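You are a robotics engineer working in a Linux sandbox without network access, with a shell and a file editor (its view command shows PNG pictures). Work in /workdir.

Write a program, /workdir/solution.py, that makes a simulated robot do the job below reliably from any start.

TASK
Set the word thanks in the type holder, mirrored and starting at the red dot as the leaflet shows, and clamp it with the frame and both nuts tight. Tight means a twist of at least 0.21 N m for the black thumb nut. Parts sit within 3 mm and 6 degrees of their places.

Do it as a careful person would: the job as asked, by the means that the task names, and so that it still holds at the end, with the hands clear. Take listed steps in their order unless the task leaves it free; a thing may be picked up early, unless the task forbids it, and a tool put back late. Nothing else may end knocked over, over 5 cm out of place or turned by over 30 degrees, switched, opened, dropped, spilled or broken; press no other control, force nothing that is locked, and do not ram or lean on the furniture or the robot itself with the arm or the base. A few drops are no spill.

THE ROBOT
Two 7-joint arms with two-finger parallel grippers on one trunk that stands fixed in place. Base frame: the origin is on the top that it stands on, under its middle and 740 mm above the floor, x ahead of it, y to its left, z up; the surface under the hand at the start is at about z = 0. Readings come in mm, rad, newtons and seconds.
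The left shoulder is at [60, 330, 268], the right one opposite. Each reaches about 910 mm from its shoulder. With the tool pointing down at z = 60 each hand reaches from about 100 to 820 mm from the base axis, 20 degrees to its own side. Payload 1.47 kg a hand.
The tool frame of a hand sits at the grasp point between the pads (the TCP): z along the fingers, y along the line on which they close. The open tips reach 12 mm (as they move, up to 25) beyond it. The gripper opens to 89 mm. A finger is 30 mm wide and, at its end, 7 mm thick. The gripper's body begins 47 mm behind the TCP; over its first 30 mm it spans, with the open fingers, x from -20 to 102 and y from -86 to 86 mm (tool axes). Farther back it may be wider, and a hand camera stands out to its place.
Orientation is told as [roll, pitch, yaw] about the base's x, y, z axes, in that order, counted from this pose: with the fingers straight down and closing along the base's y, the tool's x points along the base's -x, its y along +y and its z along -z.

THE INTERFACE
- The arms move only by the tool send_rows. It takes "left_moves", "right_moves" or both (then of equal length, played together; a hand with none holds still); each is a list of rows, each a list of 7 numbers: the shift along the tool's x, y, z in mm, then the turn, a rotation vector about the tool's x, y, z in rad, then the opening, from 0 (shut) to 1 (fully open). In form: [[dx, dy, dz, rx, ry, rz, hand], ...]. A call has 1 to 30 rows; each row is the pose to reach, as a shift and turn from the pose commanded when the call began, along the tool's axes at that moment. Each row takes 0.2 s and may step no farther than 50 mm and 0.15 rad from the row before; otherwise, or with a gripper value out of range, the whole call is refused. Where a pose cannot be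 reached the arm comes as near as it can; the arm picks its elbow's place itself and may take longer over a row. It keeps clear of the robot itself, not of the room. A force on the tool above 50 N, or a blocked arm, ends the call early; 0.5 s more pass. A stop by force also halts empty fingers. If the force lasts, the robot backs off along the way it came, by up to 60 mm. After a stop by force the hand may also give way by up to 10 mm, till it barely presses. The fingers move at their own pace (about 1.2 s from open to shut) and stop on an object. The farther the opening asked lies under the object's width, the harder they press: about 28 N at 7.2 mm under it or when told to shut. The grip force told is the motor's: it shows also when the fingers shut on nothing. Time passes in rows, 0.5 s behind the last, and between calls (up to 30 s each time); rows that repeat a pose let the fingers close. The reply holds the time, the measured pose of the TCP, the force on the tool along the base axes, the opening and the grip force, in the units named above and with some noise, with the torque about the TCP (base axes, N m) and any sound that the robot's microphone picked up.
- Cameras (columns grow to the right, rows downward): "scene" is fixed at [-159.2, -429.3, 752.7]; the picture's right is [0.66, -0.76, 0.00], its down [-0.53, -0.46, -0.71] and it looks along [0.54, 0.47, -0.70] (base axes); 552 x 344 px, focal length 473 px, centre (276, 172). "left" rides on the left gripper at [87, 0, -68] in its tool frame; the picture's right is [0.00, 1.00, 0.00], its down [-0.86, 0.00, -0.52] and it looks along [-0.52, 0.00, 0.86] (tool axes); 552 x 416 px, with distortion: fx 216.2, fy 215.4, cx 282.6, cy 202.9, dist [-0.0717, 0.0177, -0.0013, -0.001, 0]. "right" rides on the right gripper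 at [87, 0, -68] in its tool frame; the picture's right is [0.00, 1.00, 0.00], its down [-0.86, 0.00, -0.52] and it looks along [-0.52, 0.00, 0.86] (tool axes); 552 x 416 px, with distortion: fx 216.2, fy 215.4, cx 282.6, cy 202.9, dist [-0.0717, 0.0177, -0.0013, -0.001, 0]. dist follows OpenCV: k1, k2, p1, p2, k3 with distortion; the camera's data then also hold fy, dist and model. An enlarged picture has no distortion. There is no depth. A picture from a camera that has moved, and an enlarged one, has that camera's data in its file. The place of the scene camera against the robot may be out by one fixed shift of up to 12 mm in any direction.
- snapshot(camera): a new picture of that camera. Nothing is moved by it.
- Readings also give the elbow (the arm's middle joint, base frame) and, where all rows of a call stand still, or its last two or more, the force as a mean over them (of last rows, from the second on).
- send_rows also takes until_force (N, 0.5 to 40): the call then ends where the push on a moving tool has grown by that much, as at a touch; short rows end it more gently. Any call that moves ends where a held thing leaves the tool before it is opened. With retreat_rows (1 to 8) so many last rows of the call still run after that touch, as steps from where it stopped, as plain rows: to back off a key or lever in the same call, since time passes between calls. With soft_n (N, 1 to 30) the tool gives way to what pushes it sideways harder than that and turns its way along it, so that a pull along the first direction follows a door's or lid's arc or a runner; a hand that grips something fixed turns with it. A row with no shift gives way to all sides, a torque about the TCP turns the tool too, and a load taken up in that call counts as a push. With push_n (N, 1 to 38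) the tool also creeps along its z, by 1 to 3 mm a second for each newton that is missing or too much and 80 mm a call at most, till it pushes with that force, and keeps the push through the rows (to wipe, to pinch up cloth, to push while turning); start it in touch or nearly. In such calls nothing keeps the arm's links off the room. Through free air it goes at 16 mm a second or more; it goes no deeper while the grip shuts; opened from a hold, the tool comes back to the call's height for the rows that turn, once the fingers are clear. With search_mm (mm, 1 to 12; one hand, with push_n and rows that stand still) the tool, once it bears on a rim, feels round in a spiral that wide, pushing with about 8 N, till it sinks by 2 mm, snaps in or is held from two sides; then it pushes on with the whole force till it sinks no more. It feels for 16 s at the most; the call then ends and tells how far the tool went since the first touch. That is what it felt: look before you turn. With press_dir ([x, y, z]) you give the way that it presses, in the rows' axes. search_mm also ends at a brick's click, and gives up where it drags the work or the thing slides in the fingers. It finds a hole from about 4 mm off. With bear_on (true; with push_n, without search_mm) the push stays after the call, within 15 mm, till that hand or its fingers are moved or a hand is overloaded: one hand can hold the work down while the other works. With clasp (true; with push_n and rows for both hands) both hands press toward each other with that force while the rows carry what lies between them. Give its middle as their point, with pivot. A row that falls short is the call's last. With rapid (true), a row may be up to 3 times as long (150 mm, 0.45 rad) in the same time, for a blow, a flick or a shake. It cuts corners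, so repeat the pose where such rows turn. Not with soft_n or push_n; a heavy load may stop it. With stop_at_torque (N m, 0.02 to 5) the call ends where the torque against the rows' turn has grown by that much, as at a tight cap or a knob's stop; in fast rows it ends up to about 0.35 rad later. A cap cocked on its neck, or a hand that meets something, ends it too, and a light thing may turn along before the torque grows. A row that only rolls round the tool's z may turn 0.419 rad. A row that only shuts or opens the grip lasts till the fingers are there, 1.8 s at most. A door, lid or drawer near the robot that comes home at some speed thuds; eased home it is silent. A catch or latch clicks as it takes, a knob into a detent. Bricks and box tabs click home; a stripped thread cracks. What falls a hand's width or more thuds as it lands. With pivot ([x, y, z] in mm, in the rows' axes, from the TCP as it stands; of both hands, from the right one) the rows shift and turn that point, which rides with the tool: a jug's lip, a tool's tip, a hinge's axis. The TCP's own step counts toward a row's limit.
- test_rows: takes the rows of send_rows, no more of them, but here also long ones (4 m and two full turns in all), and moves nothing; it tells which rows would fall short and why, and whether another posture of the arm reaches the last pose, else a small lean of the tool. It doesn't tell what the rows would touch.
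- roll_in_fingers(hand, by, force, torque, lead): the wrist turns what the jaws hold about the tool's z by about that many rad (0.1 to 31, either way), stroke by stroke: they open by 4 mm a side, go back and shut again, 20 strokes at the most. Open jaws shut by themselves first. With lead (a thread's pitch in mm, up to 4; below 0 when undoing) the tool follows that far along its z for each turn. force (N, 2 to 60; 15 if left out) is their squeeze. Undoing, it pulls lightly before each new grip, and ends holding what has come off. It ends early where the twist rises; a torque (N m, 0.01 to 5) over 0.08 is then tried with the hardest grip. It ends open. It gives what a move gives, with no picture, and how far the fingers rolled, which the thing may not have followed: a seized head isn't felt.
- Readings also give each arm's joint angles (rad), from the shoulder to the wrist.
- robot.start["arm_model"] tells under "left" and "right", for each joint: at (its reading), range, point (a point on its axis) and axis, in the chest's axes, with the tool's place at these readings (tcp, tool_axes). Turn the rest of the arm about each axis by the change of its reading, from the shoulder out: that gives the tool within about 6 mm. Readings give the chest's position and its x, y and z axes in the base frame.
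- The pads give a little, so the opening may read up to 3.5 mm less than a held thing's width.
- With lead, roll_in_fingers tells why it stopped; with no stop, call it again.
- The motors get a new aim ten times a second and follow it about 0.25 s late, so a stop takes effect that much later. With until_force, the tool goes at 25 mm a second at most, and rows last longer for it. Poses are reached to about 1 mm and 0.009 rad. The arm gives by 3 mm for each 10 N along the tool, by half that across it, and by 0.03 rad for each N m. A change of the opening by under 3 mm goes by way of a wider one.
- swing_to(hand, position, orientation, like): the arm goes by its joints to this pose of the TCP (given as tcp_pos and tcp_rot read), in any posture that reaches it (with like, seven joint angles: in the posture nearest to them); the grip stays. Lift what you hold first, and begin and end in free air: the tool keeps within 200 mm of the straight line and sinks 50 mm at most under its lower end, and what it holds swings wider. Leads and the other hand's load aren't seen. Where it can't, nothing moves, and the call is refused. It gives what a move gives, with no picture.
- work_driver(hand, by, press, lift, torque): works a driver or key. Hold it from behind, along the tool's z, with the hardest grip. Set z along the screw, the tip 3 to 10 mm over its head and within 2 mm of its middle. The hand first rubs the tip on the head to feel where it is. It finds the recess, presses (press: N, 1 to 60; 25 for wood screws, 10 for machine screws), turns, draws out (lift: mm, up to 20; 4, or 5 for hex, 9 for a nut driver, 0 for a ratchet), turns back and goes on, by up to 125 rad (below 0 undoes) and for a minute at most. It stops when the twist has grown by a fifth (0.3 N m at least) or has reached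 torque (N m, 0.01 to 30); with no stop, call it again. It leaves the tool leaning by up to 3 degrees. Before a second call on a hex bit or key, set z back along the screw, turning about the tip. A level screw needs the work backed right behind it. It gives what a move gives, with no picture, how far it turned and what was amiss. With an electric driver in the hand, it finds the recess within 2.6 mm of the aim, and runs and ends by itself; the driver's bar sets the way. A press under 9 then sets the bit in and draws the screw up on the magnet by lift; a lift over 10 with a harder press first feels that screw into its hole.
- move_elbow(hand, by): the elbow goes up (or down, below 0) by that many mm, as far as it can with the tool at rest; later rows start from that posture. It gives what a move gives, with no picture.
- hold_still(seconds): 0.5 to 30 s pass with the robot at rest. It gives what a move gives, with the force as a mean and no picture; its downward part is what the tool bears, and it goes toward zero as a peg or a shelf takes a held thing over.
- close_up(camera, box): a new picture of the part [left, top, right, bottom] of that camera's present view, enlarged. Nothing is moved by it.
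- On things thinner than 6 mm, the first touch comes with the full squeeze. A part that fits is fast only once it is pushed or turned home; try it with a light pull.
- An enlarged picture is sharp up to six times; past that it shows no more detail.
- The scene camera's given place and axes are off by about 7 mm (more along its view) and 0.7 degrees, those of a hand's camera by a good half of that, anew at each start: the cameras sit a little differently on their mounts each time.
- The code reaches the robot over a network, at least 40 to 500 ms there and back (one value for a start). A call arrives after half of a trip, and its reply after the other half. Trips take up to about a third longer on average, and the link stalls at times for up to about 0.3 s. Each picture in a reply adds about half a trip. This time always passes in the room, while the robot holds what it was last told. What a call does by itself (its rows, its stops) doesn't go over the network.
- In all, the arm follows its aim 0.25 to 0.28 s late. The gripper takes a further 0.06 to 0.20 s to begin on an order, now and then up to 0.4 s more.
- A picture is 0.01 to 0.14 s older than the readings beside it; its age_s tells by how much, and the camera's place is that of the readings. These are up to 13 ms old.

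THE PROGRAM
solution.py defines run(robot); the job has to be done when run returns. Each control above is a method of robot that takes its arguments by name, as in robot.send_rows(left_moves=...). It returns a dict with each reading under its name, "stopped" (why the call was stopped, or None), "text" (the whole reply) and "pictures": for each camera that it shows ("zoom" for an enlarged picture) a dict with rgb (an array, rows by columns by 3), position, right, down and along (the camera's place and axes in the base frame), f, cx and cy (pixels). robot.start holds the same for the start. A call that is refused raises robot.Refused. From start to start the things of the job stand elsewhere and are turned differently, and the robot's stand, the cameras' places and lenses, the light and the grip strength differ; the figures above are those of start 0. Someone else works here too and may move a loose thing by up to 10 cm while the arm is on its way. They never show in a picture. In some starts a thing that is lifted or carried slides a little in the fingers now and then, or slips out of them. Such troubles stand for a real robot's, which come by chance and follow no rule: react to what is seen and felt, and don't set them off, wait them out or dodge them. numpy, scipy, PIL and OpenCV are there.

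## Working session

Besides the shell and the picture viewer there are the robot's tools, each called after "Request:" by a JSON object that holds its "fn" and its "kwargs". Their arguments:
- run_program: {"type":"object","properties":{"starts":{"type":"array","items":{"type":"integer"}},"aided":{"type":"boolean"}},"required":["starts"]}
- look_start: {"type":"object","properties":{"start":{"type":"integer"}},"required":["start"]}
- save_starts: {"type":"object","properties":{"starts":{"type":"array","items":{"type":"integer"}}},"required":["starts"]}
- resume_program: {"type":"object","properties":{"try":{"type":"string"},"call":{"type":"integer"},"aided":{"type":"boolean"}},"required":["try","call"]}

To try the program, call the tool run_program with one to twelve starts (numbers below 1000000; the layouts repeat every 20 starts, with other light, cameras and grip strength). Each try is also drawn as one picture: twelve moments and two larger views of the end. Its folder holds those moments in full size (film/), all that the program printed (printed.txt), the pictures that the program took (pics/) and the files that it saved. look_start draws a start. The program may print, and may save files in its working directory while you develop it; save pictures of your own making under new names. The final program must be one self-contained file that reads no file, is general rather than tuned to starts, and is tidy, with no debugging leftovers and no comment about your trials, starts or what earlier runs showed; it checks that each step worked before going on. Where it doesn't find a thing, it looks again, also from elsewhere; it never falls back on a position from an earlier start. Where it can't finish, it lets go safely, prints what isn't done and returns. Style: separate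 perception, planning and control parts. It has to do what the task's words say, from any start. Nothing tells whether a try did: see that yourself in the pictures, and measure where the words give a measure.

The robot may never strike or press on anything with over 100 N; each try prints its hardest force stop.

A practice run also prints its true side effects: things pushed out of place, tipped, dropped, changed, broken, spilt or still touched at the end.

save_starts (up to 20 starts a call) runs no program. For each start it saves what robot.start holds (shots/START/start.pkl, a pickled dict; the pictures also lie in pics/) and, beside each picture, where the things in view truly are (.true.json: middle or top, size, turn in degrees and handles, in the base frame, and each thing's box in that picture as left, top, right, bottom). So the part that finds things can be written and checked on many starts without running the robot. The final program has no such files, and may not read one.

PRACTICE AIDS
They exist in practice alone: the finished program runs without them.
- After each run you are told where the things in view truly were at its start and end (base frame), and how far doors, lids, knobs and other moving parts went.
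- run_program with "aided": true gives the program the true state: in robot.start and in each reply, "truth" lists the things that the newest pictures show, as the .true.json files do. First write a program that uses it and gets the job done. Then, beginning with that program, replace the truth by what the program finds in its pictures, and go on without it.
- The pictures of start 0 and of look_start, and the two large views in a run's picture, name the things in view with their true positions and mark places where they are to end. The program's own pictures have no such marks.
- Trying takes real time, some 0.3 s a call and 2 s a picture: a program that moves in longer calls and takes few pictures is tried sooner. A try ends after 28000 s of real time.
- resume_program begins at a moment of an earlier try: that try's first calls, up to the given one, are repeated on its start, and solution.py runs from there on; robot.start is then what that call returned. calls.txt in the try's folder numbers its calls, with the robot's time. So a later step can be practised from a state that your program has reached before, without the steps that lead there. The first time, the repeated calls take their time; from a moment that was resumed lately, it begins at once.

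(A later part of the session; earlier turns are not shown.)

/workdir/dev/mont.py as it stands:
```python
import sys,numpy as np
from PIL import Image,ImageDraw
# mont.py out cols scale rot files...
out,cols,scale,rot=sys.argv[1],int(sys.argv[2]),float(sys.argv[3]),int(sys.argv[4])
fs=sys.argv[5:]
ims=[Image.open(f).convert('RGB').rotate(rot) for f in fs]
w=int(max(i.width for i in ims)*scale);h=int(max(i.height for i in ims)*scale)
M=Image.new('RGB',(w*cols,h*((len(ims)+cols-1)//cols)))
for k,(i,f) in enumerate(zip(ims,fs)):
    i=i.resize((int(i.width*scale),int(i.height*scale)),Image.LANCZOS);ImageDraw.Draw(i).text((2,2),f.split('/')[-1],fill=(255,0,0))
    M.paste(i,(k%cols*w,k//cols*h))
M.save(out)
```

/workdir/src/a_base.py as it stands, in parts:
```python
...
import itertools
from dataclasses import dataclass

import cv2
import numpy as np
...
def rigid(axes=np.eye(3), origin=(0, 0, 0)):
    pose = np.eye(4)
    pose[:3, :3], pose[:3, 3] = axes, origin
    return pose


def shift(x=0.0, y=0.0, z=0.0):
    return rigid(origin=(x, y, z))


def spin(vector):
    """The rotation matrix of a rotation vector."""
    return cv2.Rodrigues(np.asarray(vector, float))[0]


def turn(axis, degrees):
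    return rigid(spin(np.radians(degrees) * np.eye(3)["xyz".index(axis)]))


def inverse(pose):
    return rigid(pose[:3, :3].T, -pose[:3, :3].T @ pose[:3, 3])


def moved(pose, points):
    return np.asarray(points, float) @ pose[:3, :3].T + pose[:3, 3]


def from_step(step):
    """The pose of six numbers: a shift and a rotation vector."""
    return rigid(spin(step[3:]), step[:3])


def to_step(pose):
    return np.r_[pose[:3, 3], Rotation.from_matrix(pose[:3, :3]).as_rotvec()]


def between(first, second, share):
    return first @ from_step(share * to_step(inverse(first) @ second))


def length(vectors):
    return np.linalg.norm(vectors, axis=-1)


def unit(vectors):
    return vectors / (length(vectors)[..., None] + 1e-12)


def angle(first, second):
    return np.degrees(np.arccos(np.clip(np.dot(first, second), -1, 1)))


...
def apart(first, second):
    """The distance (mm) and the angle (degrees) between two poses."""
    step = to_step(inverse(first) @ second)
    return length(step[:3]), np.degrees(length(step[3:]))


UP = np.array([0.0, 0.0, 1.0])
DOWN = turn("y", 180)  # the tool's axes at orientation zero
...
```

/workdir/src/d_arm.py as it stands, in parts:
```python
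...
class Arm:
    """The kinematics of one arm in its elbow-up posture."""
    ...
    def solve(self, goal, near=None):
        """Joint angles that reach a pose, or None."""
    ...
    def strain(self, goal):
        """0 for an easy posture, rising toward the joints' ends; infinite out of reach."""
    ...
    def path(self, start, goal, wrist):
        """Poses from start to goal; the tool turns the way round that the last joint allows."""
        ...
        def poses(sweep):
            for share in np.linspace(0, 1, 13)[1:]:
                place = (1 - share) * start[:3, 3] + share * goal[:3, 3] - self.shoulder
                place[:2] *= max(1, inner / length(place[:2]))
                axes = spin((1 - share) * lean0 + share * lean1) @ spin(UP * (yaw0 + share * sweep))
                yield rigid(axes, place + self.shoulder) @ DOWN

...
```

View /workdir/dev/m.png

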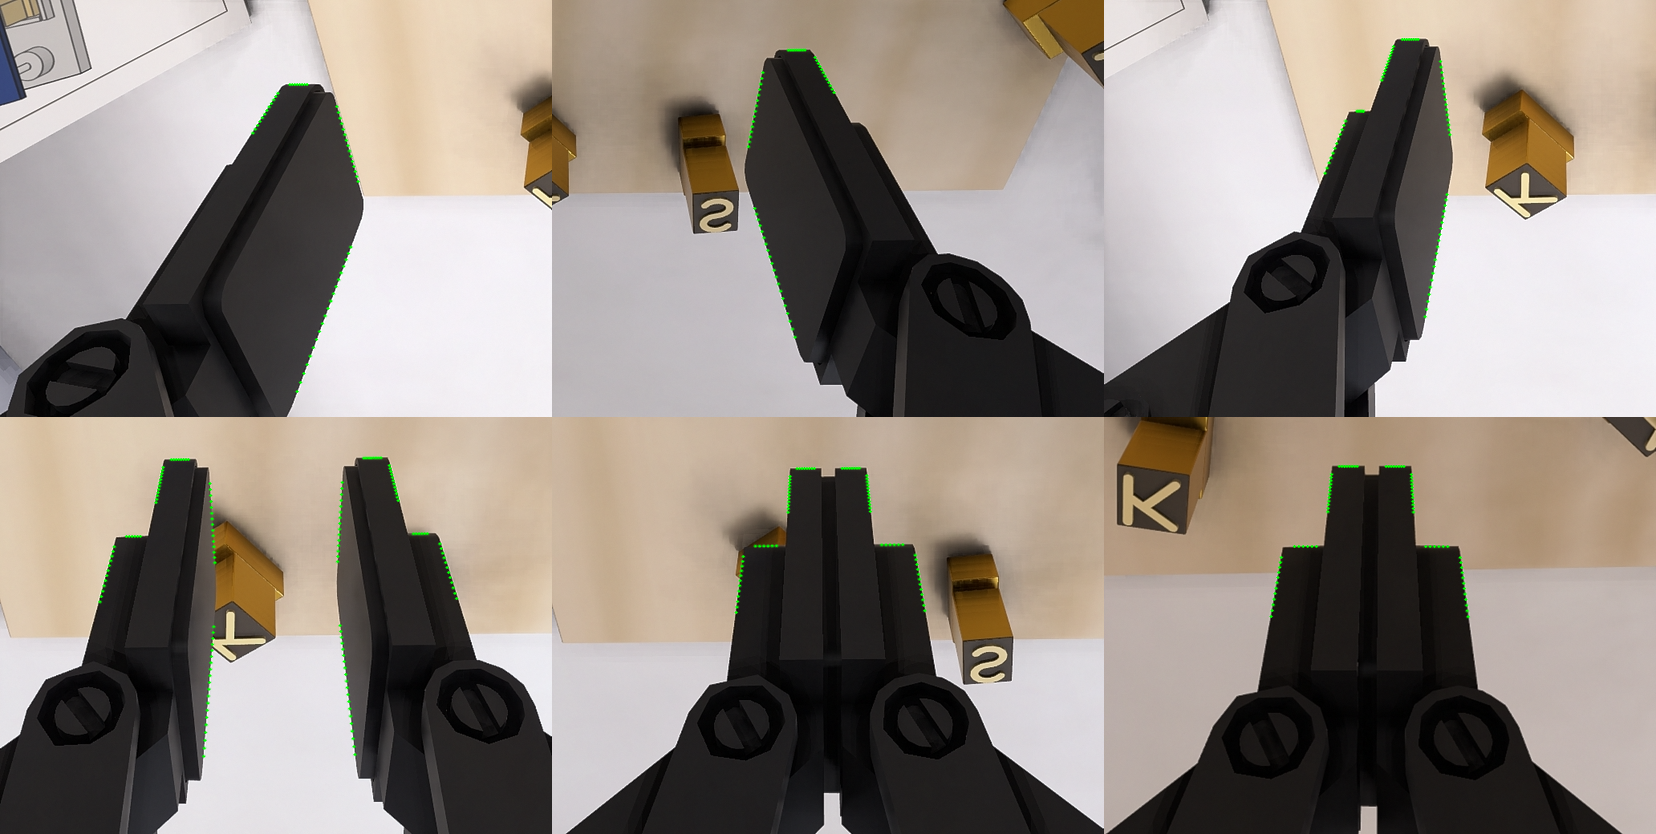

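```bash
cd /workdir; cat > src/b_shapes.py <<'E'


# ======================================================================================
# The shapes of the parts and of the hand
# ======================================================================================

class Solid:
    """A convex prism over a counter-clockwise polygon."""

    def __init__(self, polygon, bottom, top):
        sides = unit(np.roll(polygon, -1, 0) - polygon)[:, ::-1] * (1, -1)
        self.normals = np.r_[at_height(sides, 0), [UP, -UP]]
        self.offsets = np.r_[(sides * polygon).sum(1), top, -bottom]
        self.corners = np.r_[at_height(polygon, bottom), at_height(polygon, top)]

    def distance(self, points):
        return (points @ self.normals.T - self.offsets).max(-1)

    def hides(self, points, eye, margin):
        """Which of the points cannot be seen from the eye."""
        rates = (eye - points) @ self.normals.T
        crossings = (self.offsets + margin - points @ self.normals.T) / np.where(rates == 0, 1e-9, rates)
        enters = np.where(rates < 0, crossings, 0).max(1).clip(0)
        return enters < np.where(rates >= 0, crossings, 1).min(1).clip(max=1)

    def cloud(self, spacing=4.0):
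        """Points that fill the solid."""
        spans = zip(self.corners.min(0), self.corners.max(0))
        points = grid(*(np.linspace(a, b, int((b - a) / spacing) + 2) for a, b in spans))
        return np.r_[self.corners, points[self.distance(points) < 0.01]]


def grid(*axes):
    return np.stack(np.meshgrid(*axes, indexing="ij"), -1).reshape(-1, len(axes)).astype(float)


def at_height(points, z):
    return np.c_[points, np.full(len(points), float(z))]


def rectangle(half_x, half_y, x=0.0, y=0.0):
    return np.array([(-1, -1), (1, -1), (1, 1), (-1, 1)]) * (half_x, half_y) + (x, y)


def ring(radius, sides, x=0.0, y=0.0):
    angles = np.arange(sides) * 2 * np.pi / sides
    return np.c_[x + radius * np.cos(angles), y + radius * np.sin(angles)]


def edge(start, end, spacing, outward=UP, rounding=0.0, crease=1.0):
    """Samples of an edge: place, direction, outward diagonal, radius of its rounding and
    its weight where it shows as a crease rather than as an outline."""
    start, end = np.array(start, float), np.array(end, float)
    count = max(1, round(length(end - start) / spacing))
    places = start + (np.arange(count)[:, None] + 0.8) / (count + 0.6) * (end - start)
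    return np.c_[places, np.tile(np.r_[unit(end - start), outward, rounding, crease], (count, 1))]


def rim(polygon, z, spacing, rounding=0.0, crease=1.0, facing=1):
    """The edges round a level face; a clockwise polygon is a hole."""
    corners = at_height(polygon, z)
    return np.vstack([edge(a, b, spacing, unit(np.cross(unit(b - a), UP) + facing * UP), rounding, crease)
                      for a, b in zip(corners, np.roll(corners, -1, 0))])


def uprights(polygon, bottom, top, spacing, rounding=0.0, crease=0.3):
    outward = unit(unit(polygon - np.roll(polygon, 1, 0)) + unit(polygon - np.roll(polygon, -1, 0)))
    return np.vstack([edge((*corner, bottom), (*corner, top), spacing, (*out, 0), rounding, crease)
                      for corner, out in zip(polygon, outward)])


class Shape:
    """A part in its own frame: edges to fit, solids, and dabs (colour, places, normal)."""

    def __init__(self, name, edges, solids, dabs=()):
        self.name, self.edges, self.solids, self.dabs = name, np.vstack(edges), solids, dabs
        corners = np.vstack([solid.corners for solid in solids] or [self.edges[:, :3]])
        self.corners = grid(*zip(corners.min(0), corners.max(0)))
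        self.middle = self.corners.mean(0)
        self.radius = length(self.corners[0] - self.middle)
        self.cloud = np.vstack([solid.cloud() for solid in solids] or [self.corners])


@dataclass(eq=False)
class Part:
    """A shape at a pose."""

    shape: Shape
    pose: np.ndarray

    @property
    def middle(self):
        return moved(self.pose, self.shape.middle)

    @property
    def corners(self):
        return moved(self.pose, self.shape.corners)

    def distance(self, points):
        local = moved(inverse(self.pose), points)
        return np.min([solid.distance(local) for solid in self.shape.solids], 0)

    def hides(self, points, eye, margin):
        back = inverse(self.pose)
        points, eye = moved(back, points), moved(back, eye)
        return np.any([solid.hides(points, eye, margin) for solid in self.shape.solids], 0)


# A type: x across the letter, y toward the letter's top, z from its foot to its face.
WORD = "THANKS"
HALF_TURN_LETTERS = "HNS"
TYPE_WIDTH = dict(T=18.0, H=24.0, A=22.5, N=21.0, K=19.5, S=16.5)
TYPE_DEPTH, TYPE_HEIGHT, LETTER_HEIGHT = 22.0, 34.0, 35.2
FOOT_DEPTH, FOOT_HEIGHT = 32.0, 12.0
STROKE_RADIUS = 1.39
S_BOW = [(-4.1, 5.9), (-2.3, 7.3), (0, 7.75), (2.4, 7.25), (4.1, 5.8), (4.7, 3.8), (3.95, 1.8), (2, 0.45)]
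STROKES = dict(
    T=[[(-6.5, 7.7), (6.5, 7.7)], [(0, 7.7), (0, -7.7)]],
    H=[[(-8.5, -7.7), (-8.5, 7.7)], [(8.5, -7.7), (8.5, 7.7)], [(-8.5, 0), (8.5, 0)]],
    A=[[(-7.7, -7.7), (0, 7.7), (7.7, -7.7)], [(-5, -2.4), (5, -2.4)]],
    N=[[(-7, 7.7), (-7, -7.7), (7, 7.7), (7, -7.7)]],
    K=[[(6.25, 7.7), (6.25, -7.7)], [(6.25, -1.4), (-6.25, 7.7)], [(1.9, 1.8), (-6.25, -7.7)]],
    S=[S_BOW + [(-x, -y) for x, y in S_BOW[::-1]]])


def type_shape(letter):
    half = TYPE_WIDTH[letter] / 2
    body, foot = rectangle(half, TYPE_DEPTH / 2), rectangle(half, FOOT_DEPTH / 2)
    strokes = [at_height(np.array(pair), LETTER_HEIGHT)
               for line in STROKES[letter] for pair in zip(line, line[1:])]

    def off_strokes(points):
        return np.min([length((points - a - np.outer(((points - a) @ (b - a) / length(b - a) ** 2)
                                                     .clip(0, 1), b - a))[:, :2]) for a, b in strokes], 0)

    outline = np.vstack([edge(a + side, b + side, 1.2) for a, b in strokes
                         for side in np.outer((-1, 1), np.cross(unit(b - a), UP)) * STROKE_RADIUS])
    face = grid(np.arange(1.2 - half, half - 1, 1.2), np.arange(-9.6, 10, 1.2), [LETTER_HEIGHT])
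    dabs = [("cream", face[off_strokes(face) < 0.8], UP),
            ("black", face[off_strokes(face) > 2.4][::2] - (0, 0, 0.6), UP),
            ("brass", grid((-6, -2, 2, 6), np.arange(-14, 15, 4), [0]), -UP)]
    for side in (-1, 1):
        dabs += [("brass", grid([side * half], (-8, -3, 3, 8), np.arange(3, 32, 4)), (side, 0, 0)),
                 ("brass", grid((-6, -2, 2, 6), [side * TYPE_DEPTH / 2], (16, 21, 26, 31)), (0, side, 0))]
    edges = [outline[off_strokes(outline[:, :3]) > STROKE_RADIUS - 0.1],
             rim(body, TYPE_HEIGHT, 2, 0.5), uprights(body, FOOT_HEIGHT, TYPE_HEIGHT, 2, 0.5),
             rim(foot, FOOT_HEIGHT, 2, 0.5, 0.3), uprights(foot, 0, FOOT_HEIGHT, 2, 0.5),
             rim(foot, 0, 2, 0.5, 0.3, facing=-1)]
    return Shape(letter, edges, [Solid(body, 0, TYPE_HEIGHT), Solid(foot, 0, FOOT_HEIGHT)], dabs)


# The holder: x toward the end with the red dot, y toward the letters' tops, z from its underside.
PLATE_TOP, WALL_TOP, BOSS_TOP, STUD_TOP, STUD_X = 12.0, 20.0, 24.0, 43.0, 100.0
RED_DOT = np.array([52.3, -26.0, 12.3])
ROW_START = 61.25


def holder_shape():
    plate, walls = rectangle(120, 30), rectangle(67.5, 21.5)
    edges = [rim(plate, PLATE_TOP, 3, 1.2, 0.4), rim(walls, WALL_TOP, 3, 0.5, 0.7),
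             rim(rectangle(63.6, 18.3), WALL_TOP, 3, crease=0.7)]
    solids = [Solid(plate, 0, PLATE_TOP)]
    for side in (-1, 1):
        x = side * STUD_X
        edges += [rim(ring(12, 36, x), BOSS_TOP, 3, 0.7), rim(ring(2, 12, x), STUD_TOP, 3)]
        solids += [Solid(ring(12, 12, x), 0, BOSS_TOP), Solid(ring(3.2, 8, x), 0, STUD_TOP),
                   Solid(rectangle(67.5, 2.5, y=side * 19), 0, WALL_TOP),
                   Solid(rectangle(2.8, 21.5, x=side * 64.7), 0, WALL_TOP)]
    return Shape("holder", edges, solids, [("steel", grid(np.arange(-80, 81, 10), (-26, 26), [PLATE_TOP]), UP)])


FRAME_WIDTH, FRAME_HEIGHT = 44.0, 5.0


def frame_shape():
    outer, window = rectangle(118, FRAME_WIDTH / 2), rectangle(61.6, 12)[::-1]
    edges, solids = [], []
    for polygon in (outer, window, ring(3.7, 14, -STUD_X)[::-1], ring(3.7, 14, STUD_X)[::-1]):
        edges += [rim(polygon, FRAME_HEIGHT, 3, 0.4, 0.2), rim(polygon, 0, 3, 0.4, 0.2, facing=-1)]
    for side in (-1, 1):
        solids += [Solid(rectangle(118, 5, y=side * 17), 0, FRAME_HEIGHT),
                   Solid(rectangle(28.2, 22, x=side * 89.8), 0, FRAME_HEIGHT)]
    return Shape("frame", edges, solids, [("blue", grid(np.arange(-110, 111, 10), (-17, 17), [FRAME_HEIGHT]), UP)])


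NUT_FLATS, NUT_HEIGHT = 27.3, 14.0


def nut_shape():
    outer = ring(NUT_FLATS / 2 / np.cos(np.pi / 12), 12)
    edges = [rim(outer, NUT_HEIGHT, 1.5, 0.8, 0.4), uprights(outer, 2, NUT_HEIGHT - 1, 1.5, crease=0),
             rim(ring(3.3, 12)[::-1], NUT_HEIGHT - 0.3, 2, crease=0.7), rim(outer, 1, 3, 0.8, 0.4, facing=-1)]
    dabs = [("black", at_height(ring(9, 12), z), normal) for z, normal in ((0, -UP), (NUT_HEIGHT, UP))]
    dabs += [("black", np.array([(*corner, 7.0)]), unit(np.r_[corner, 0])) for corner in outer]
    return Shape("nut", edges, [Solid(outer, 0, NUT_HEIGHT)], dabs)


BOARD_HALF, BOARD_TOP = np.array([145.0, 300.0]), 8.0


def board_shape():
    outline = rectangle(*BOARD_HALF)
    return Shape("board", [rim(outline, BOARD_TOP, 8)], [Solid(outline, 0, BOARD_TOP)])


TYPES = {letter: type_shape(letter) for letter in WORD}
HOLDER, FRAME, NUT, BOARD = holder_shape(), frame_shape(), nut_shape(), board_shape()

FULL_GAP, FINGER_HALF = 89.0, 16.0
FINGER_GAPS = (0, 22, 44.7, 66.6, 88.8)


def tip_reach(gap):
    """How far the finger tips stand beyond the TCP."""
    return float(np.interp(gap, FINGER_GAPS, (24.02, 24.85, 23.19, 19.12, 11.86)))


def finger_outline(gap):
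    """The edges of the fingers that the hand's own camera sees against the background."""
    pad, tip = gap / 2 + np.interp(gap, FINGER_GAPS, (-0.92, 0.24, 0.53, 0.71, 0.81)), tip_reach(gap)
    lines = [((14.93, 2.7, 1.27), (14.93, 6.3, 1.27), 0.4), ((14.93, 6.97, 2.3), (14.93, 6.97, 13), 1),
             ((-11, 0, 0), (11, 0, 0), 1.5), ((-15.99, 0, 6), (-15.99, 0, 35), 1.5)]
    if gap < 30:
        lines += [((6.65, 10, 10.32), (6.65, 13, 10.32), 0.4), ((6.65, 14.09, 11.3), (6.65, 14.09, 25), 1.2)]
    return Shape("fingers", [edge(*[(x, side * (pad + out), tip - back) for x, out, back in ends], spacing)
                             for *ends, spacing in lines for side in (-1, 1)], [])


@lru_cache(maxsize=None)
def hand_shape(gap):
    """The fingers, their links, the gripper's body and the camera, in the tool's frame."""
    tip = tip_reach(gap)
    blocks = [(FINGER_HALF, 0, 7.5, 0, 44), (8, 7, 15, 10, 44), (15, 1, 22, 38, 58), (15, 1, 32, 52, 70),
              (15, -5, 42, 62, 100)]
    solids = [Solid(rectangle(half, (far - near) / 2, y=side * (gap + near + far) / 2), tip - top, tip - end)
              for half, near, far, end, top in blocks for side in (-1, 1)]
    solids += [Solid(rectangle(20, 45), -77, -47), Solid(rectangle(42, 55), -260, -77),
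               Solid(rectangle(36, 23, x=78), -105, -72), Solid(rectangle(3, 23, x=103), -72, -55)]
    return Shape("hand", [np.zeros((0, 11))], solids, spacing=8.0)
E
python3 - <<'E'
import re
s=open('src/b_shapes.py').read()
s=s.replace("def __init__(self, name, edges, solids, dabs=()):","def __init__(self, name, edges, solids, dabs=(), spacing=4.0):").replace("solid.cloud() for","solid.cloud(spacing) for").replace("def cloud(self, spacing=4.0):\n        \"\"\"Points that fill the solid.","def cloud(self, spacing):\n        \"\"\"Points on the solid's skin.").replace("points[self.distance(points) < 0.01]","points[abs(self.distance(points) + 1) < 1.01]")
open('src/b_shapes.py','w').write(s)
s=open('src/a_base.py').read()
s=s.replace("from dataclasses import dataclass\n","from dataclasses import dataclass\nfrom functools import lru_cache\n")
open('src/a_base.py','w').write(s)
E
cat > src/c_see.py <<'E'


# ======================================================================================
# Perception
# ======================================================================================

NOMINAL_MOUNT = shift(86.6, 0, -68.2) @ turn("y", -31.143) @ turn("z", 90)
MOUNT_SPREAD = np.array([4, 4, 4, 0.005, 0.005, 0.005])
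EDGE_NOISE = 0.4  # mm per sample, made generous because neighbouring samples err alike
FREE = np.array([20, 20, 20, 0.5, 0.5, 0.5])
SAME_LEVEL = np.array([20, 20, 0.1, 0.001, 0.001, 0.5])


class Camera:
    """A hand camera's true place on its tool, and the offset of its reported poses."""

    def __init__(self, picture):
        self.lens = np.array([[picture["f"], 0, picture["cx"]],
                              [0, picture.get("fy", picture["f"]), picture["cy"]], [0, 0, 1]])
        self.distortion = np.array(picture.get("dist", np.zeros(5)), float)
        self.size = np.array(picture["rgb"].shape[1::-1])
        self.mount = NOMINAL_MOUNT
        self.offset = np.eye(4)
        self.pairs = []

    def compare(self, reported, measured):
        """Takes in the tool's pose as a picture tells it and as the arm tells it."""
        self.pairs.append((reported, measured))
        axes = spin(np.mean([to_step(b @ inverse(a))[3:] for a, b in self.pairs], 0))
        self.offset = rigid(axes, np.mean([b[:3, 3] - axes @ a[:3, 3] for a, b in self.pairs], 0))

    def box(self, tool, points, margin):
        """The part of the plain picture that shows these points with a margin (mm)."""
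        local = moved(inverse(tool @ self.mount), points)
        local[:, 2] = local[:, 2].clip(20)
        rays = at_height((local[:, :2] / local[:, 2:]).clip(-1.5, 1.5), 1)
        pixels = cv2.projectPoints(rays, np.zeros(3), np.zeros(3), self.lens, self.distortion)[0][:, 0]
        border = margin * self.lens[0, 0] / local[:, 2:]
        low = (pixels - border).min(0).clip(0, self.size - 40)
        high = (pixels + border).max(0).clip(low + 40, self.size)
        return [int(value) for value in (*low, *high)]


class View:
    """An enlarged picture of a hand camera."""

    def __init__(self, picture, camera, gap):
        self.camera, self.gap = camera, gap
        self.focal, self.centre = picture["f"], np.array([picture["cx"], picture["cy"]])
        axes = Rotation.from_matrix(np.transpose([picture[key] for key in ("right", "down", "along")]))
        self.reported_tool = rigid(axes.as_matrix(), picture["position"]) @ inverse(NOMINAL_MOUNT)
        self.colours = cv2.GaussianBlur(picture["rgb"].astype(np.float32), (0, 0), 0.8)
        self.brightness = float(np.percentile(self.colours[::4, ::4, 0], 80))
        self.shades = np.log(self.colours + 0.15 * self.brightness + 1)
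        self.size = np.array(self.colours.shape[1::-1])

    @property
    def tool(self):
        return self.camera.offset @ self.reported_tool

    @property
    def pose(self):
        return self.tool @ self.camera.mount

    @property
    def eye(self):
        return self.pose[:3, 3]

    def pixels(self, points):
        local = moved(inverse(self.pose), points)
        return local[..., :2] / local[..., 2:].clip(1) * self.focal + self.centre

    def inside(self, pixels):
        return ((pixels > 3) & (pixels < self.size - 4)).all(-1)

    def shows(self, points, others=()):
        """Which points lie in the picture, hidden neither by the hand nor by other parts."""
        seen, eye = self.inside(self.pixels(points)), self.eye
        for part in (Part(hand_shape(round(self.gap)), self.tool), *others):
            seen &= ~part.hides(points, eye, 0.5)
        return seen


def sample(image, pixels):
    pixels = pixels.astype(np.float32)
    return cv2.remap(image, pixels[..., 0], pixels[..., 1], cv2.INTER_LINEAR, borderMode=cv2.BORDER_REPLICATE)


def ramp(values, zero, one):
    return np.clip((values - zero) / (one - zero), 0, 1)


def likeness(colour, rgb, brightness):
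    """From 0 to 1, how much pixels look like one of the parts' colours."""
    red, green, blue = np.moveaxis(rgb + 2.0, -1, 0)
    if colour == "brass":
        return ramp(blue / red, 0.55, 0.35) * ramp(green / red, 0.35, 0.5)
    if colour == "black":
        return ramp(np.maximum(red, blue) / brightness, 0.65, 0.45) * ramp(blue / red, 0.35, 0.55)
    if colour == "cream":
        return ramp(red / brightness, 0.5, 0.7) * ramp(blue / red, 0.3, 0.45)
    if colour == "blue":
        return ramp(blue / red, 1.05, 1.25)
    if colour == "red":
        return ramp(green / red, 0.72, 0.55) * ramp(blue / green, 0.6, 0.8)
    return ramp(blue / red, 0.7, 0.85) * ramp(blue / red, 1.45, 1.25)


def colour_score(view, part, others=()):
    """The share of a part's visible skin that has its colours."""
    if not part.shape.dabs:
        return 1.0
    eye, values = view.eye, [np.zeros(1)]
    for colour, places, normal in part.shape.dabs:
        points = moved(part.pose, places)
        if unit(eye - points.mean(0)) @ part.pose[:3, :3] @ normal > 0.3:
            points = points[view.shows(points, others) & ~part.hides(points, eye, -0.1)]
            if len(points):
                values.append(likeness(colour, sample(view.colours, view.pixels(points)[None])[0], view.brightness))
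    return float(np.concatenate(values).mean())


def facing_edges(part, eye):
    """Places, directions and weights of the edges that a part shows to an eye (own frame)."""
    edges, eye = part.shape.edges, moved(inverse(part.pose), eye)
    places, along, outward = edges[:, :3], edges[:, 3:6], edges[:, 6:9]
    across = np.cross(along, unit(places - eye))
    weights, across = length(across), unit(across)
    agreement = (across * outward).sum(1)
    outline = abs(agreement) > np.where(edges[:, 10] > 0, 0.707, 0.96)
    weights = weights * np.where(outline, 1, edges[:, 10])
    for solid in part.shape.solids:
        weights[solid.hides(places, eye, -0.03)] = 0
    bulge = np.where(outline[:, None], across * np.sign(agreement)[:, None], outward)
    places = places + edges[:, 9:10] * (bulge - np.sqrt(2) * outward)
    keep = weights > 0.1
    return places[keep], along[keep], weights[keep]


class Matches:
    """For each visible edge sample of a part, the nearby edge in a view, as a plane of sight."""

    LEAST_CONTRAST = 0.02

    def __init__(self, view, part, others, reach):
        places, along, weights = facing_edges(part, view.eye)
        points = moved(part.pose, places)
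        seen = view.shows(points, others) if part.shape.solids else view.inside(view.pixels(points))
        self.view, self.places, self.expected = view, places[seen], weights[seen]
        self.weights, self.planes, self.pixel = np.zeros(0), np.zeros((0, 3)), 1.0
        if not seen.any():
            return
        pixels = view.pixels(points[seen])
        tangents = unit(view.pixels(moved(part.pose, self.places + 0.1 * along[seen])) - pixels)
        normals = tangents[:, ::-1] * (1, -1)
        self.pixel = moved(inverse(view.pose), points[seen])[:, 2].mean() / view.focal
        offsets, contrast = self.strongest_steps(pixels, tangents, normals, max(2.0, reach / self.pixel))
        rays = at_height((pixels + offsets[:, None] * normals - view.centre) / view.focal, 1)
        self.planes = unit(np.cross(rays, at_height(tangents, 0)))
        self.weights = self.expected * ramp(contrast, self.LEAST_CONTRAST, 2.5 * self.LEAST_CONTRAST)

    def strongest_steps(self, pixels, tangents, normals, reach):
        steps = 0.5 * np.arange(-int(2 * reach) - 2, int(2 * reach) + 3)
        lines = pixels[:, None] + steps[None, :, None] * normals[:, None]
        profiles = np.mean([sample(self.view.shades, lines + k * tangents[:, None]) for k in (-2, 0, 2)], 0)
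        slopes = length(profiles[:, 2:] - profiles[:, :-2])
        before, here, after, steps = slopes[:, :-2], slopes[:, 1:-1], slopes[:, 2:], steps[2:-2]
        merit = np.sqrt(here) * (here > before) * (here >= after) * np.exp(-(steps / reach) ** 2)
        best = np.arange(len(pixels)), merit.argmax(1)
        bend = before[best] - 2 * here[best] + after[best] - 1e-9
        fraction = (0.5 * (before[best] - after[best]) / bend).clip(-1, 1)
        return steps[best[1]] + 0.5 * fraction, here[best] * (merit[best] > 0)

    def misses(self, pose):
        """How far each sample lies off its plane, and the slopes by the pose and by the mount."""
        relative = inverse(self.view.pose) @ pose
        points, planes = moved(relative, self.places), self.planes @ relative[:3, :3]
        slopes = np.c_[planes, np.cross(self.places, planes), -self.planes, np.cross(self.planes, points)]
        return (points * self.planes).sum(1), slopes

    def share(self, pose):
        """The share of the expected edges that is found in place."""
        close = ramp(abs(self.misses(pose)[0]) / max(0.3, self.pixel), 1.5, 0.8)
        return float(self.weights @ close / (self.expected.sum() + 3))


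def fit(part, views, reaches=(2, 1.2, 0.7, 0.4), spread=FREE, others=(), finger_views=()):
    """The part moved onto its edges in the views. With views of the fingers, the place of
    the camera on the tool is fitted as well."""
    pose, camera = part.pose, views[0].camera
    stiffness = (EDGE_NOISE / np.r_[spread, MOUNT_SPREAD if finger_views else np.full(6, 1e-6)]) ** 2
    for reach in reaches:
        found = [(Matches(view, Part(part.shape, pose), others, reach), False) for view in views]
        found += [(Matches(view, Part(finger_outline(view.gap), view.tool), (), min(reach, 1)), True)
                  for view in finger_views]
        for _ in range(4):
            drift = np.r_[to_step(inverse(part.pose) @ pose), to_step(inverse(NOMINAL_MOUNT) @ camera.mount)]
            drift[6:] *= bool(finger_views)
            curvature, pull = np.diag(stiffness), stiffness * drift
            for matches, on_tool in found:
                misses, slopes = matches.misses(matches.view.tool if on_tool else pose)
                slopes[:, :6] *= not on_tool
                scale = max(0.15, reach / 3, 0.5 * matches.pixel)
                weights = matches.weights / (1 + (misses / scale) ** 2) / max(1, 2.5 * matches.pixel) ** 2
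                weights = weights * (10 if on_tool else 1)
                curvature += slopes.T * weights @ slopes
                pull = pull + slopes.T @ (weights * misses)
            step = -np.linalg.solve(curvature, pull)
            pose = pose @ from_step(step[:6])
            if finger_views:
                camera.mount = camera.mount @ from_step(step[6:])
    return Part(part.shape, pose)


def score(part, views, others=()):
    """From 0 to 1, how well a part's edges and colours agree with the views."""
    return float(np.mean([Matches(view, part, others, 0.6).share(part.pose) * colour_score(view, part, others)
                          for view in views]))


def sweep(view, shape, attitudes, centre, radius, cell):
    """Slides a shape, in each attitude, over the level square round a centre.
    Gives (merit, part) for each attitude at its best place."""
    bins, slide = 12, int(radius / cell)
    half = slide + int(1.5 * shape.radius / cell) + 4
    steps = np.arange(-half, half + 1) * cell
    pixels = view.pixels(grid(steps, steps, [0]) + centre).reshape(len(steps), len(steps), 2)
    eye = view.eye
    blur = 0.5 * cell * view.focal / length(eye - centre)
    flat = sample(cv2.GaussianBlur(view.shades, (0, 0), blur), pixels)
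    along_x, along_y = (cv2.Sobel(flat, -1, *order) / 8 for order in ((0, 1), (1, 0)))
    doubled = ((along_x + 1j * along_y) ** 2).sum(-1)
    strength = np.sqrt(abs(doubled))
    strength, heading = view.inside(pixels) * strength ** 2 / (strength ** 2 + 0.04 ** 2), np.angle(doubled)
    answers = np.float32([cv2.GaussianBlur(strength * (np.cos(heading - 2 * np.pi * k / bins).clip(0) ** 2 - 0.15),
                                           (0, 0), 0.8) for k in range(bins)])
    windows = np.lib.stride_tricks.sliding_window_view(answers, (2 * slide + 1,) * 2, (1, 2))
    results = []
    for attitude in attitudes:
        pose = shift(*centre) @ attitude @ shift(*-shape.middle)
        places, along, weights = (values[::2] for values in facing_edges(Part(shape, pose), eye))
        rays = moved(pose, np.array([places, places + 0.1 * along])) - eye
        spots, ahead = (rays * (centre[2] - eye[2]) / rays[..., 2:] + eye - centre)[..., :2]
        normal = np.arctan2(*(ahead - spots).T[::-1]) + np.pi / 2
        cells = (np.round(spots / cell).astype(int) + half - slide).clip(0, 2 * (half - slide))
        patches = windows[np.round(normal / np.pi * bins).astype(int) % bins, cells[:, 0], cells[:, 1]]
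        merits = np.tensordot(np.float32(weights), patches, 1) / (weights.sum() + 10)
        best = np.array(np.unravel_index(merits.argmax(), merits.shape))
        results.append((float(merits.max()), Part(shape, shift(*(best - slide) * cell) @ pose)))
    return results


def leaders(candidates, count):
    """The best of (merit, part), leaving out near copies."""
    chosen = []
    for _, part in sorted(candidates, key=lambda candidate: -candidate[0]):
        if all(part.shape is not other.shape or np.any(np.array(apart(part.pose, other.pose)) > (8, 14))
               for other in chosen):
            chosen.append(part)
        if len(chosen) == count:
            break
    return chosen


def yaws(step, span=360):
    return [turn("z", yaw) for yaw in np.arange(0, span, step)]
E
cat > src/f_hand.py <<'E'


# ======================================================================================
# Control: one hand
# ======================================================================================

class Setback(Exception):
    """A step did not work; it may be tried again after a new look."""


class Hand:
    """Moves one arm by rows, keeps track of its commanded pose and takes its pictures."""

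    MOST_ROWS = 30

    def __init__(self, robot, side):
        start = robot.start
        self.robot, self.side, self.reading = robot, side, start
        self.arm = Arm(start["arm_model"][side], rigid(np.transpose(start["chest axes"]), start["chest position"]))
        self.sign = float(np.sign(self.arm.shoulder[1]))
        self.camera = Camera(start["pictures"][side])
        self.aim, self.opening, self.settled = self.pose, self.gap, False

    def value(self, name):
        return self.reading[f"{self.side}_{name}"]

    @property
    def pose(self):
        return rigid(Rotation.from_euler("xyz", self.value("tcp_rot")).as_matrix(), self.value("tcp_pos")) @ DOWN

    @property
    def gap(self):
        return self.value("finger_gap")

    def rows(self, poses):
        share = float(np.clip(self.opening / FULL_GAP, 0, 1))
        return {f"{self.side}_moves": [[*map(float, to_step(inverse(self.aim) @ pose)), share] for pose in poses]}

    def send(self, poses, **options):
        """Plays one row for each pose; tells why that ended early, or None."""
        self.settled = False
        for first in range(0, len(poses), self.MOST_ROWS):
            batch = poses[first:first + self.MOST_ROWS]
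            self.reading = self.robot.send_rows(**self.rows(batch), **options)
            reason = self.reading["stopped"] or ("out of reach" if "out of reach" in self.reading["text"] else None)
            self.aim = self.pose if reason else batch[-1]
            if reason:
                return reason
        return None

    def paced(self, waypoints, stride):
        """Evenly spaced poses along the waypoints, a stride (mm) apart at most."""
        corners = [self.aim, *waypoints]
        efforts = [max(1e-6, *(np.array(apart(a, b)) / (stride, min(8, stride)))) for a, b in zip(corners, corners[1:])]
        marks = np.r_[0, np.cumsum(efforts)]
        stations = np.interp(np.linspace(0, marks[-1], int(marks[-1]) + 2)[1:], marks, np.arange(len(marks)))
        legs = stations.astype(int).clip(max=len(efforts) - 1)
        return [between(corners[leg], corners[leg + 1], station - leg) for leg, station in zip(legs, stations)]

    def move(self, *waypoints, stride=30.0):
        reason = self.send(self.paced(waypoints, stride))
        if reason:
            raise Setback(f"the {self.side} hand stopped: {reason}")

    def set_gap(self, gap):
        self.opening = gap
        self.send([self.aim])

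    def rest(self):
        if not self.settled:
            self.reading, self.settled = self.robot.hold_still(seconds=0.5), True

    def look(self, points, margin):
        """An enlarged picture round the points."""
        self.rest()
        reply = self.robot.close_up(camera=self.side, box=self.camera.box(self.pose, points, margin))
        view = View(reply["pictures"]["zoom"], self.camera, self.gap)
        self.camera.compare(view.reported_tool, self.pose)
        return view
E
cat > dev/x_collect2.py <<'E'

import pickle
LOG=[]
def run(robot):
    hands=[Hand(robot,s) for s in('left','right')]
    orig=robot.close_up
    class W:
        def __getattr__(s,k): return getattr(robot,k)
        def close_up(s,**kw):
            r=orig(**kw);s.pic=r['pictures']['zoom'];s.truth=r.get('truth');return r
    w=W()
    for h in hands:h.robot=w
    def look(h,P,m,tag):
        h.look(np.array(P,float).reshape(-1,3),m);LOG.append(dict(tag=tag,h=h.side,pic=w.pic,pose=h.pose,gap=h.gap,truth=w.truth))
    def go(h,g):
        try:h.move(*h.arm.path(h.aim,g,h.value('joint angles')[6]),stride=45)
        except Setback as e:print(e,g[:3,3].round(),[l for l in h.reading['text'].split('\n') if 'reach' in l])
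    park=lambda h:shift(330,h.sign*370,400)@turn('z',h.sign*120)@DOWN
    for h in hands: go(h,shift(345,h.sign*230,330)@DOWN@turn('z',-h.sign*30))
    for h in hands:
        go(h,shift(345,h.sign*200,330)@turn('z',180)@DOWN)
        look(h,grid((70,520),(-450,450),[0]),0,'wide')
        look(h,grid((90,480),(h.sign*0,h.sign*500),[0]),0,'side')
        look(h,grid((100,480),(-250,250),[0]),0,'mid')
    for h in hands:
        go(h,shift(340,h.sign*180,200)@turn('z',h.sign*90)@DOWN)
        for g in (22,89):
            h.set_gap(g);h.rest();look(h,moved(h.pose,finger_outline(g).edges[:,:3]),9,'fingers')
        go(h,park(h))
    tr=robot.start['truth'];hc=[t for t in tr if 'holder' in t['name']][0];fx=[t for t in tr if 'frame' in t['name']][0]['centre']
    def view(h,P,opts):
        c=[]
        for k,(yaw,off,pit) in enumerate(opts):
            g=shift(*P)@turn('z',yaw)@turn('y',pit)@DOWN@shift(*-np.array(off));cam=(g@NOMINAL_MOUNT)[:3,3]
            if cam[0]>fx[0]+70 or length(cam[:2])<160 or length(g[:2,3])<200 or length((cam-h.arm.shoulder)[:2])<140: continue
            c.append((h.arm.strain(g)+abs(off[0])/200+abs(pit)/60+apart(h.aim,g)[1]/900,k,g))
        if not c or min(c)[0]>50: print('noview',P);return False
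        go(h,min(c)[2]);return True
    for h in hands:
        for t in tr:
            if ('letter' in t['name'] or 'nut' in t['name']) and t['centre'][1]*h.sign>0:
                P=np.array([*t['centre'][:2],20.])
                if view(h,P,[(y,o,p) for y in range(0,360,30) for o in((0,0,90),(-60,0,90),(90,0,90),(70,90,110),(70,-90,110),(130,0,140)) for p in (0,20)]):look(h,P,42,t['name'])
        P=np.array([*hc['centre'][:2],25.])
        for y in (0,180):
            if view(h,P,[(hc['yaw']+90+y+d,o,p) for d in(-90,-60,-30,0,30,60) for o in((30,0,150),) for p in(0,15)]):look(h,moved(shift(*P)@turn('z',hc['yaw'])@shift(z=-17),HOLDER.corners),10,'holder')
        go(h,park(h))
    pickle.dump(dict(log=LOG,start={s:{k:v for k,v in robot.start['pictures'][s].items()} for s in('left','right')},truth=tr),open('log.pkl','wb'))
E
cat src/a_base.py src/b_shapes.py src/c_see.py src/d_arm.py src/f_hand.py dev/x_collect2.py > solution.py; time python3 solution.py
```

```text
real	0m0.501s
user	0m0.609s
sys	0m0.062s
```

Request:
{"fn": "run_program", "kwargs": {"starts": [14], "aided": true}}

```text
start 14: the program ran to its end; ended at 101 s after 67 calls; force stops 0; side effects: none; picture: runs/008_start14/film.png
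truly, at the start (base frame, mm): type holder middle [220.0, -108.0, 29.0], turned -57.0 degrees; letter t type middle [395.0, 107.0, 25.0], turned 84.0 degrees; letter h type middle [272.0, -259.0, 25.0], turned 6.0 degrees; letter a type middle [187.0, 132.0, 11.0], turned 163.0 degrees; letter n type middle [277.0, -310.0, 25.0], turned 171.0 degrees; letter k type middle [424.0, 145.0, 25.0], turned -94.0 degrees; letter s type middle [201.0, 195.0, 8.0], turned -34.0 degrees; blue clamp frame middle [455.0, -110.0, 21.0], turned -90.0 degrees; black thumb nut middle [383.0, -216.0, 15.0], turned -133.0 degrees; black thumb nut middle [358.0, -280.0, 15.0], turned 50.0 degrees; leaflet middle [630.0, -47.0, 133.0], turned -89.0 degrees; type project board middle [370.0, -110.0, 9.0], turned -90.0 degrees
truly, at the end (base frame, mm): type holder middle [220.0, -108.0, 29.0], turned -57.0 degrees; letter t type middle [395.0, 107.0, 25.0], turned 84.0 degrees; letter h type middle [272.0, -259.0, 25.0], turned 6.0 degrees; letter a type middle [187.0, 132.0, 11.0], turned 163.0 degrees; letter n type middle [277.0, -310.0, 25.0], turned 171.0 degrees; letter k type middle [424.0, 145.0, 25.0], turned -94.0 degrees; letter s type middle [201.0, 195.0, 8.0], turned -34.0 degrees; blue clamp frame middle [455.0, -110.0, 21.0], turned -90.0 degrees; black thumb nut middle [383.0, -216.0, 15.0], turned -133.0 degrees; black thumb nut middle [358.0, -280.0, 15.0], turned 50.0 degrees
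```

```bash
cd /workdir; python3 dev/mont.py dev/m.png 5 0.6 0 runs/008_start14/pics/*zoom.png
```

```text
(no output)
```

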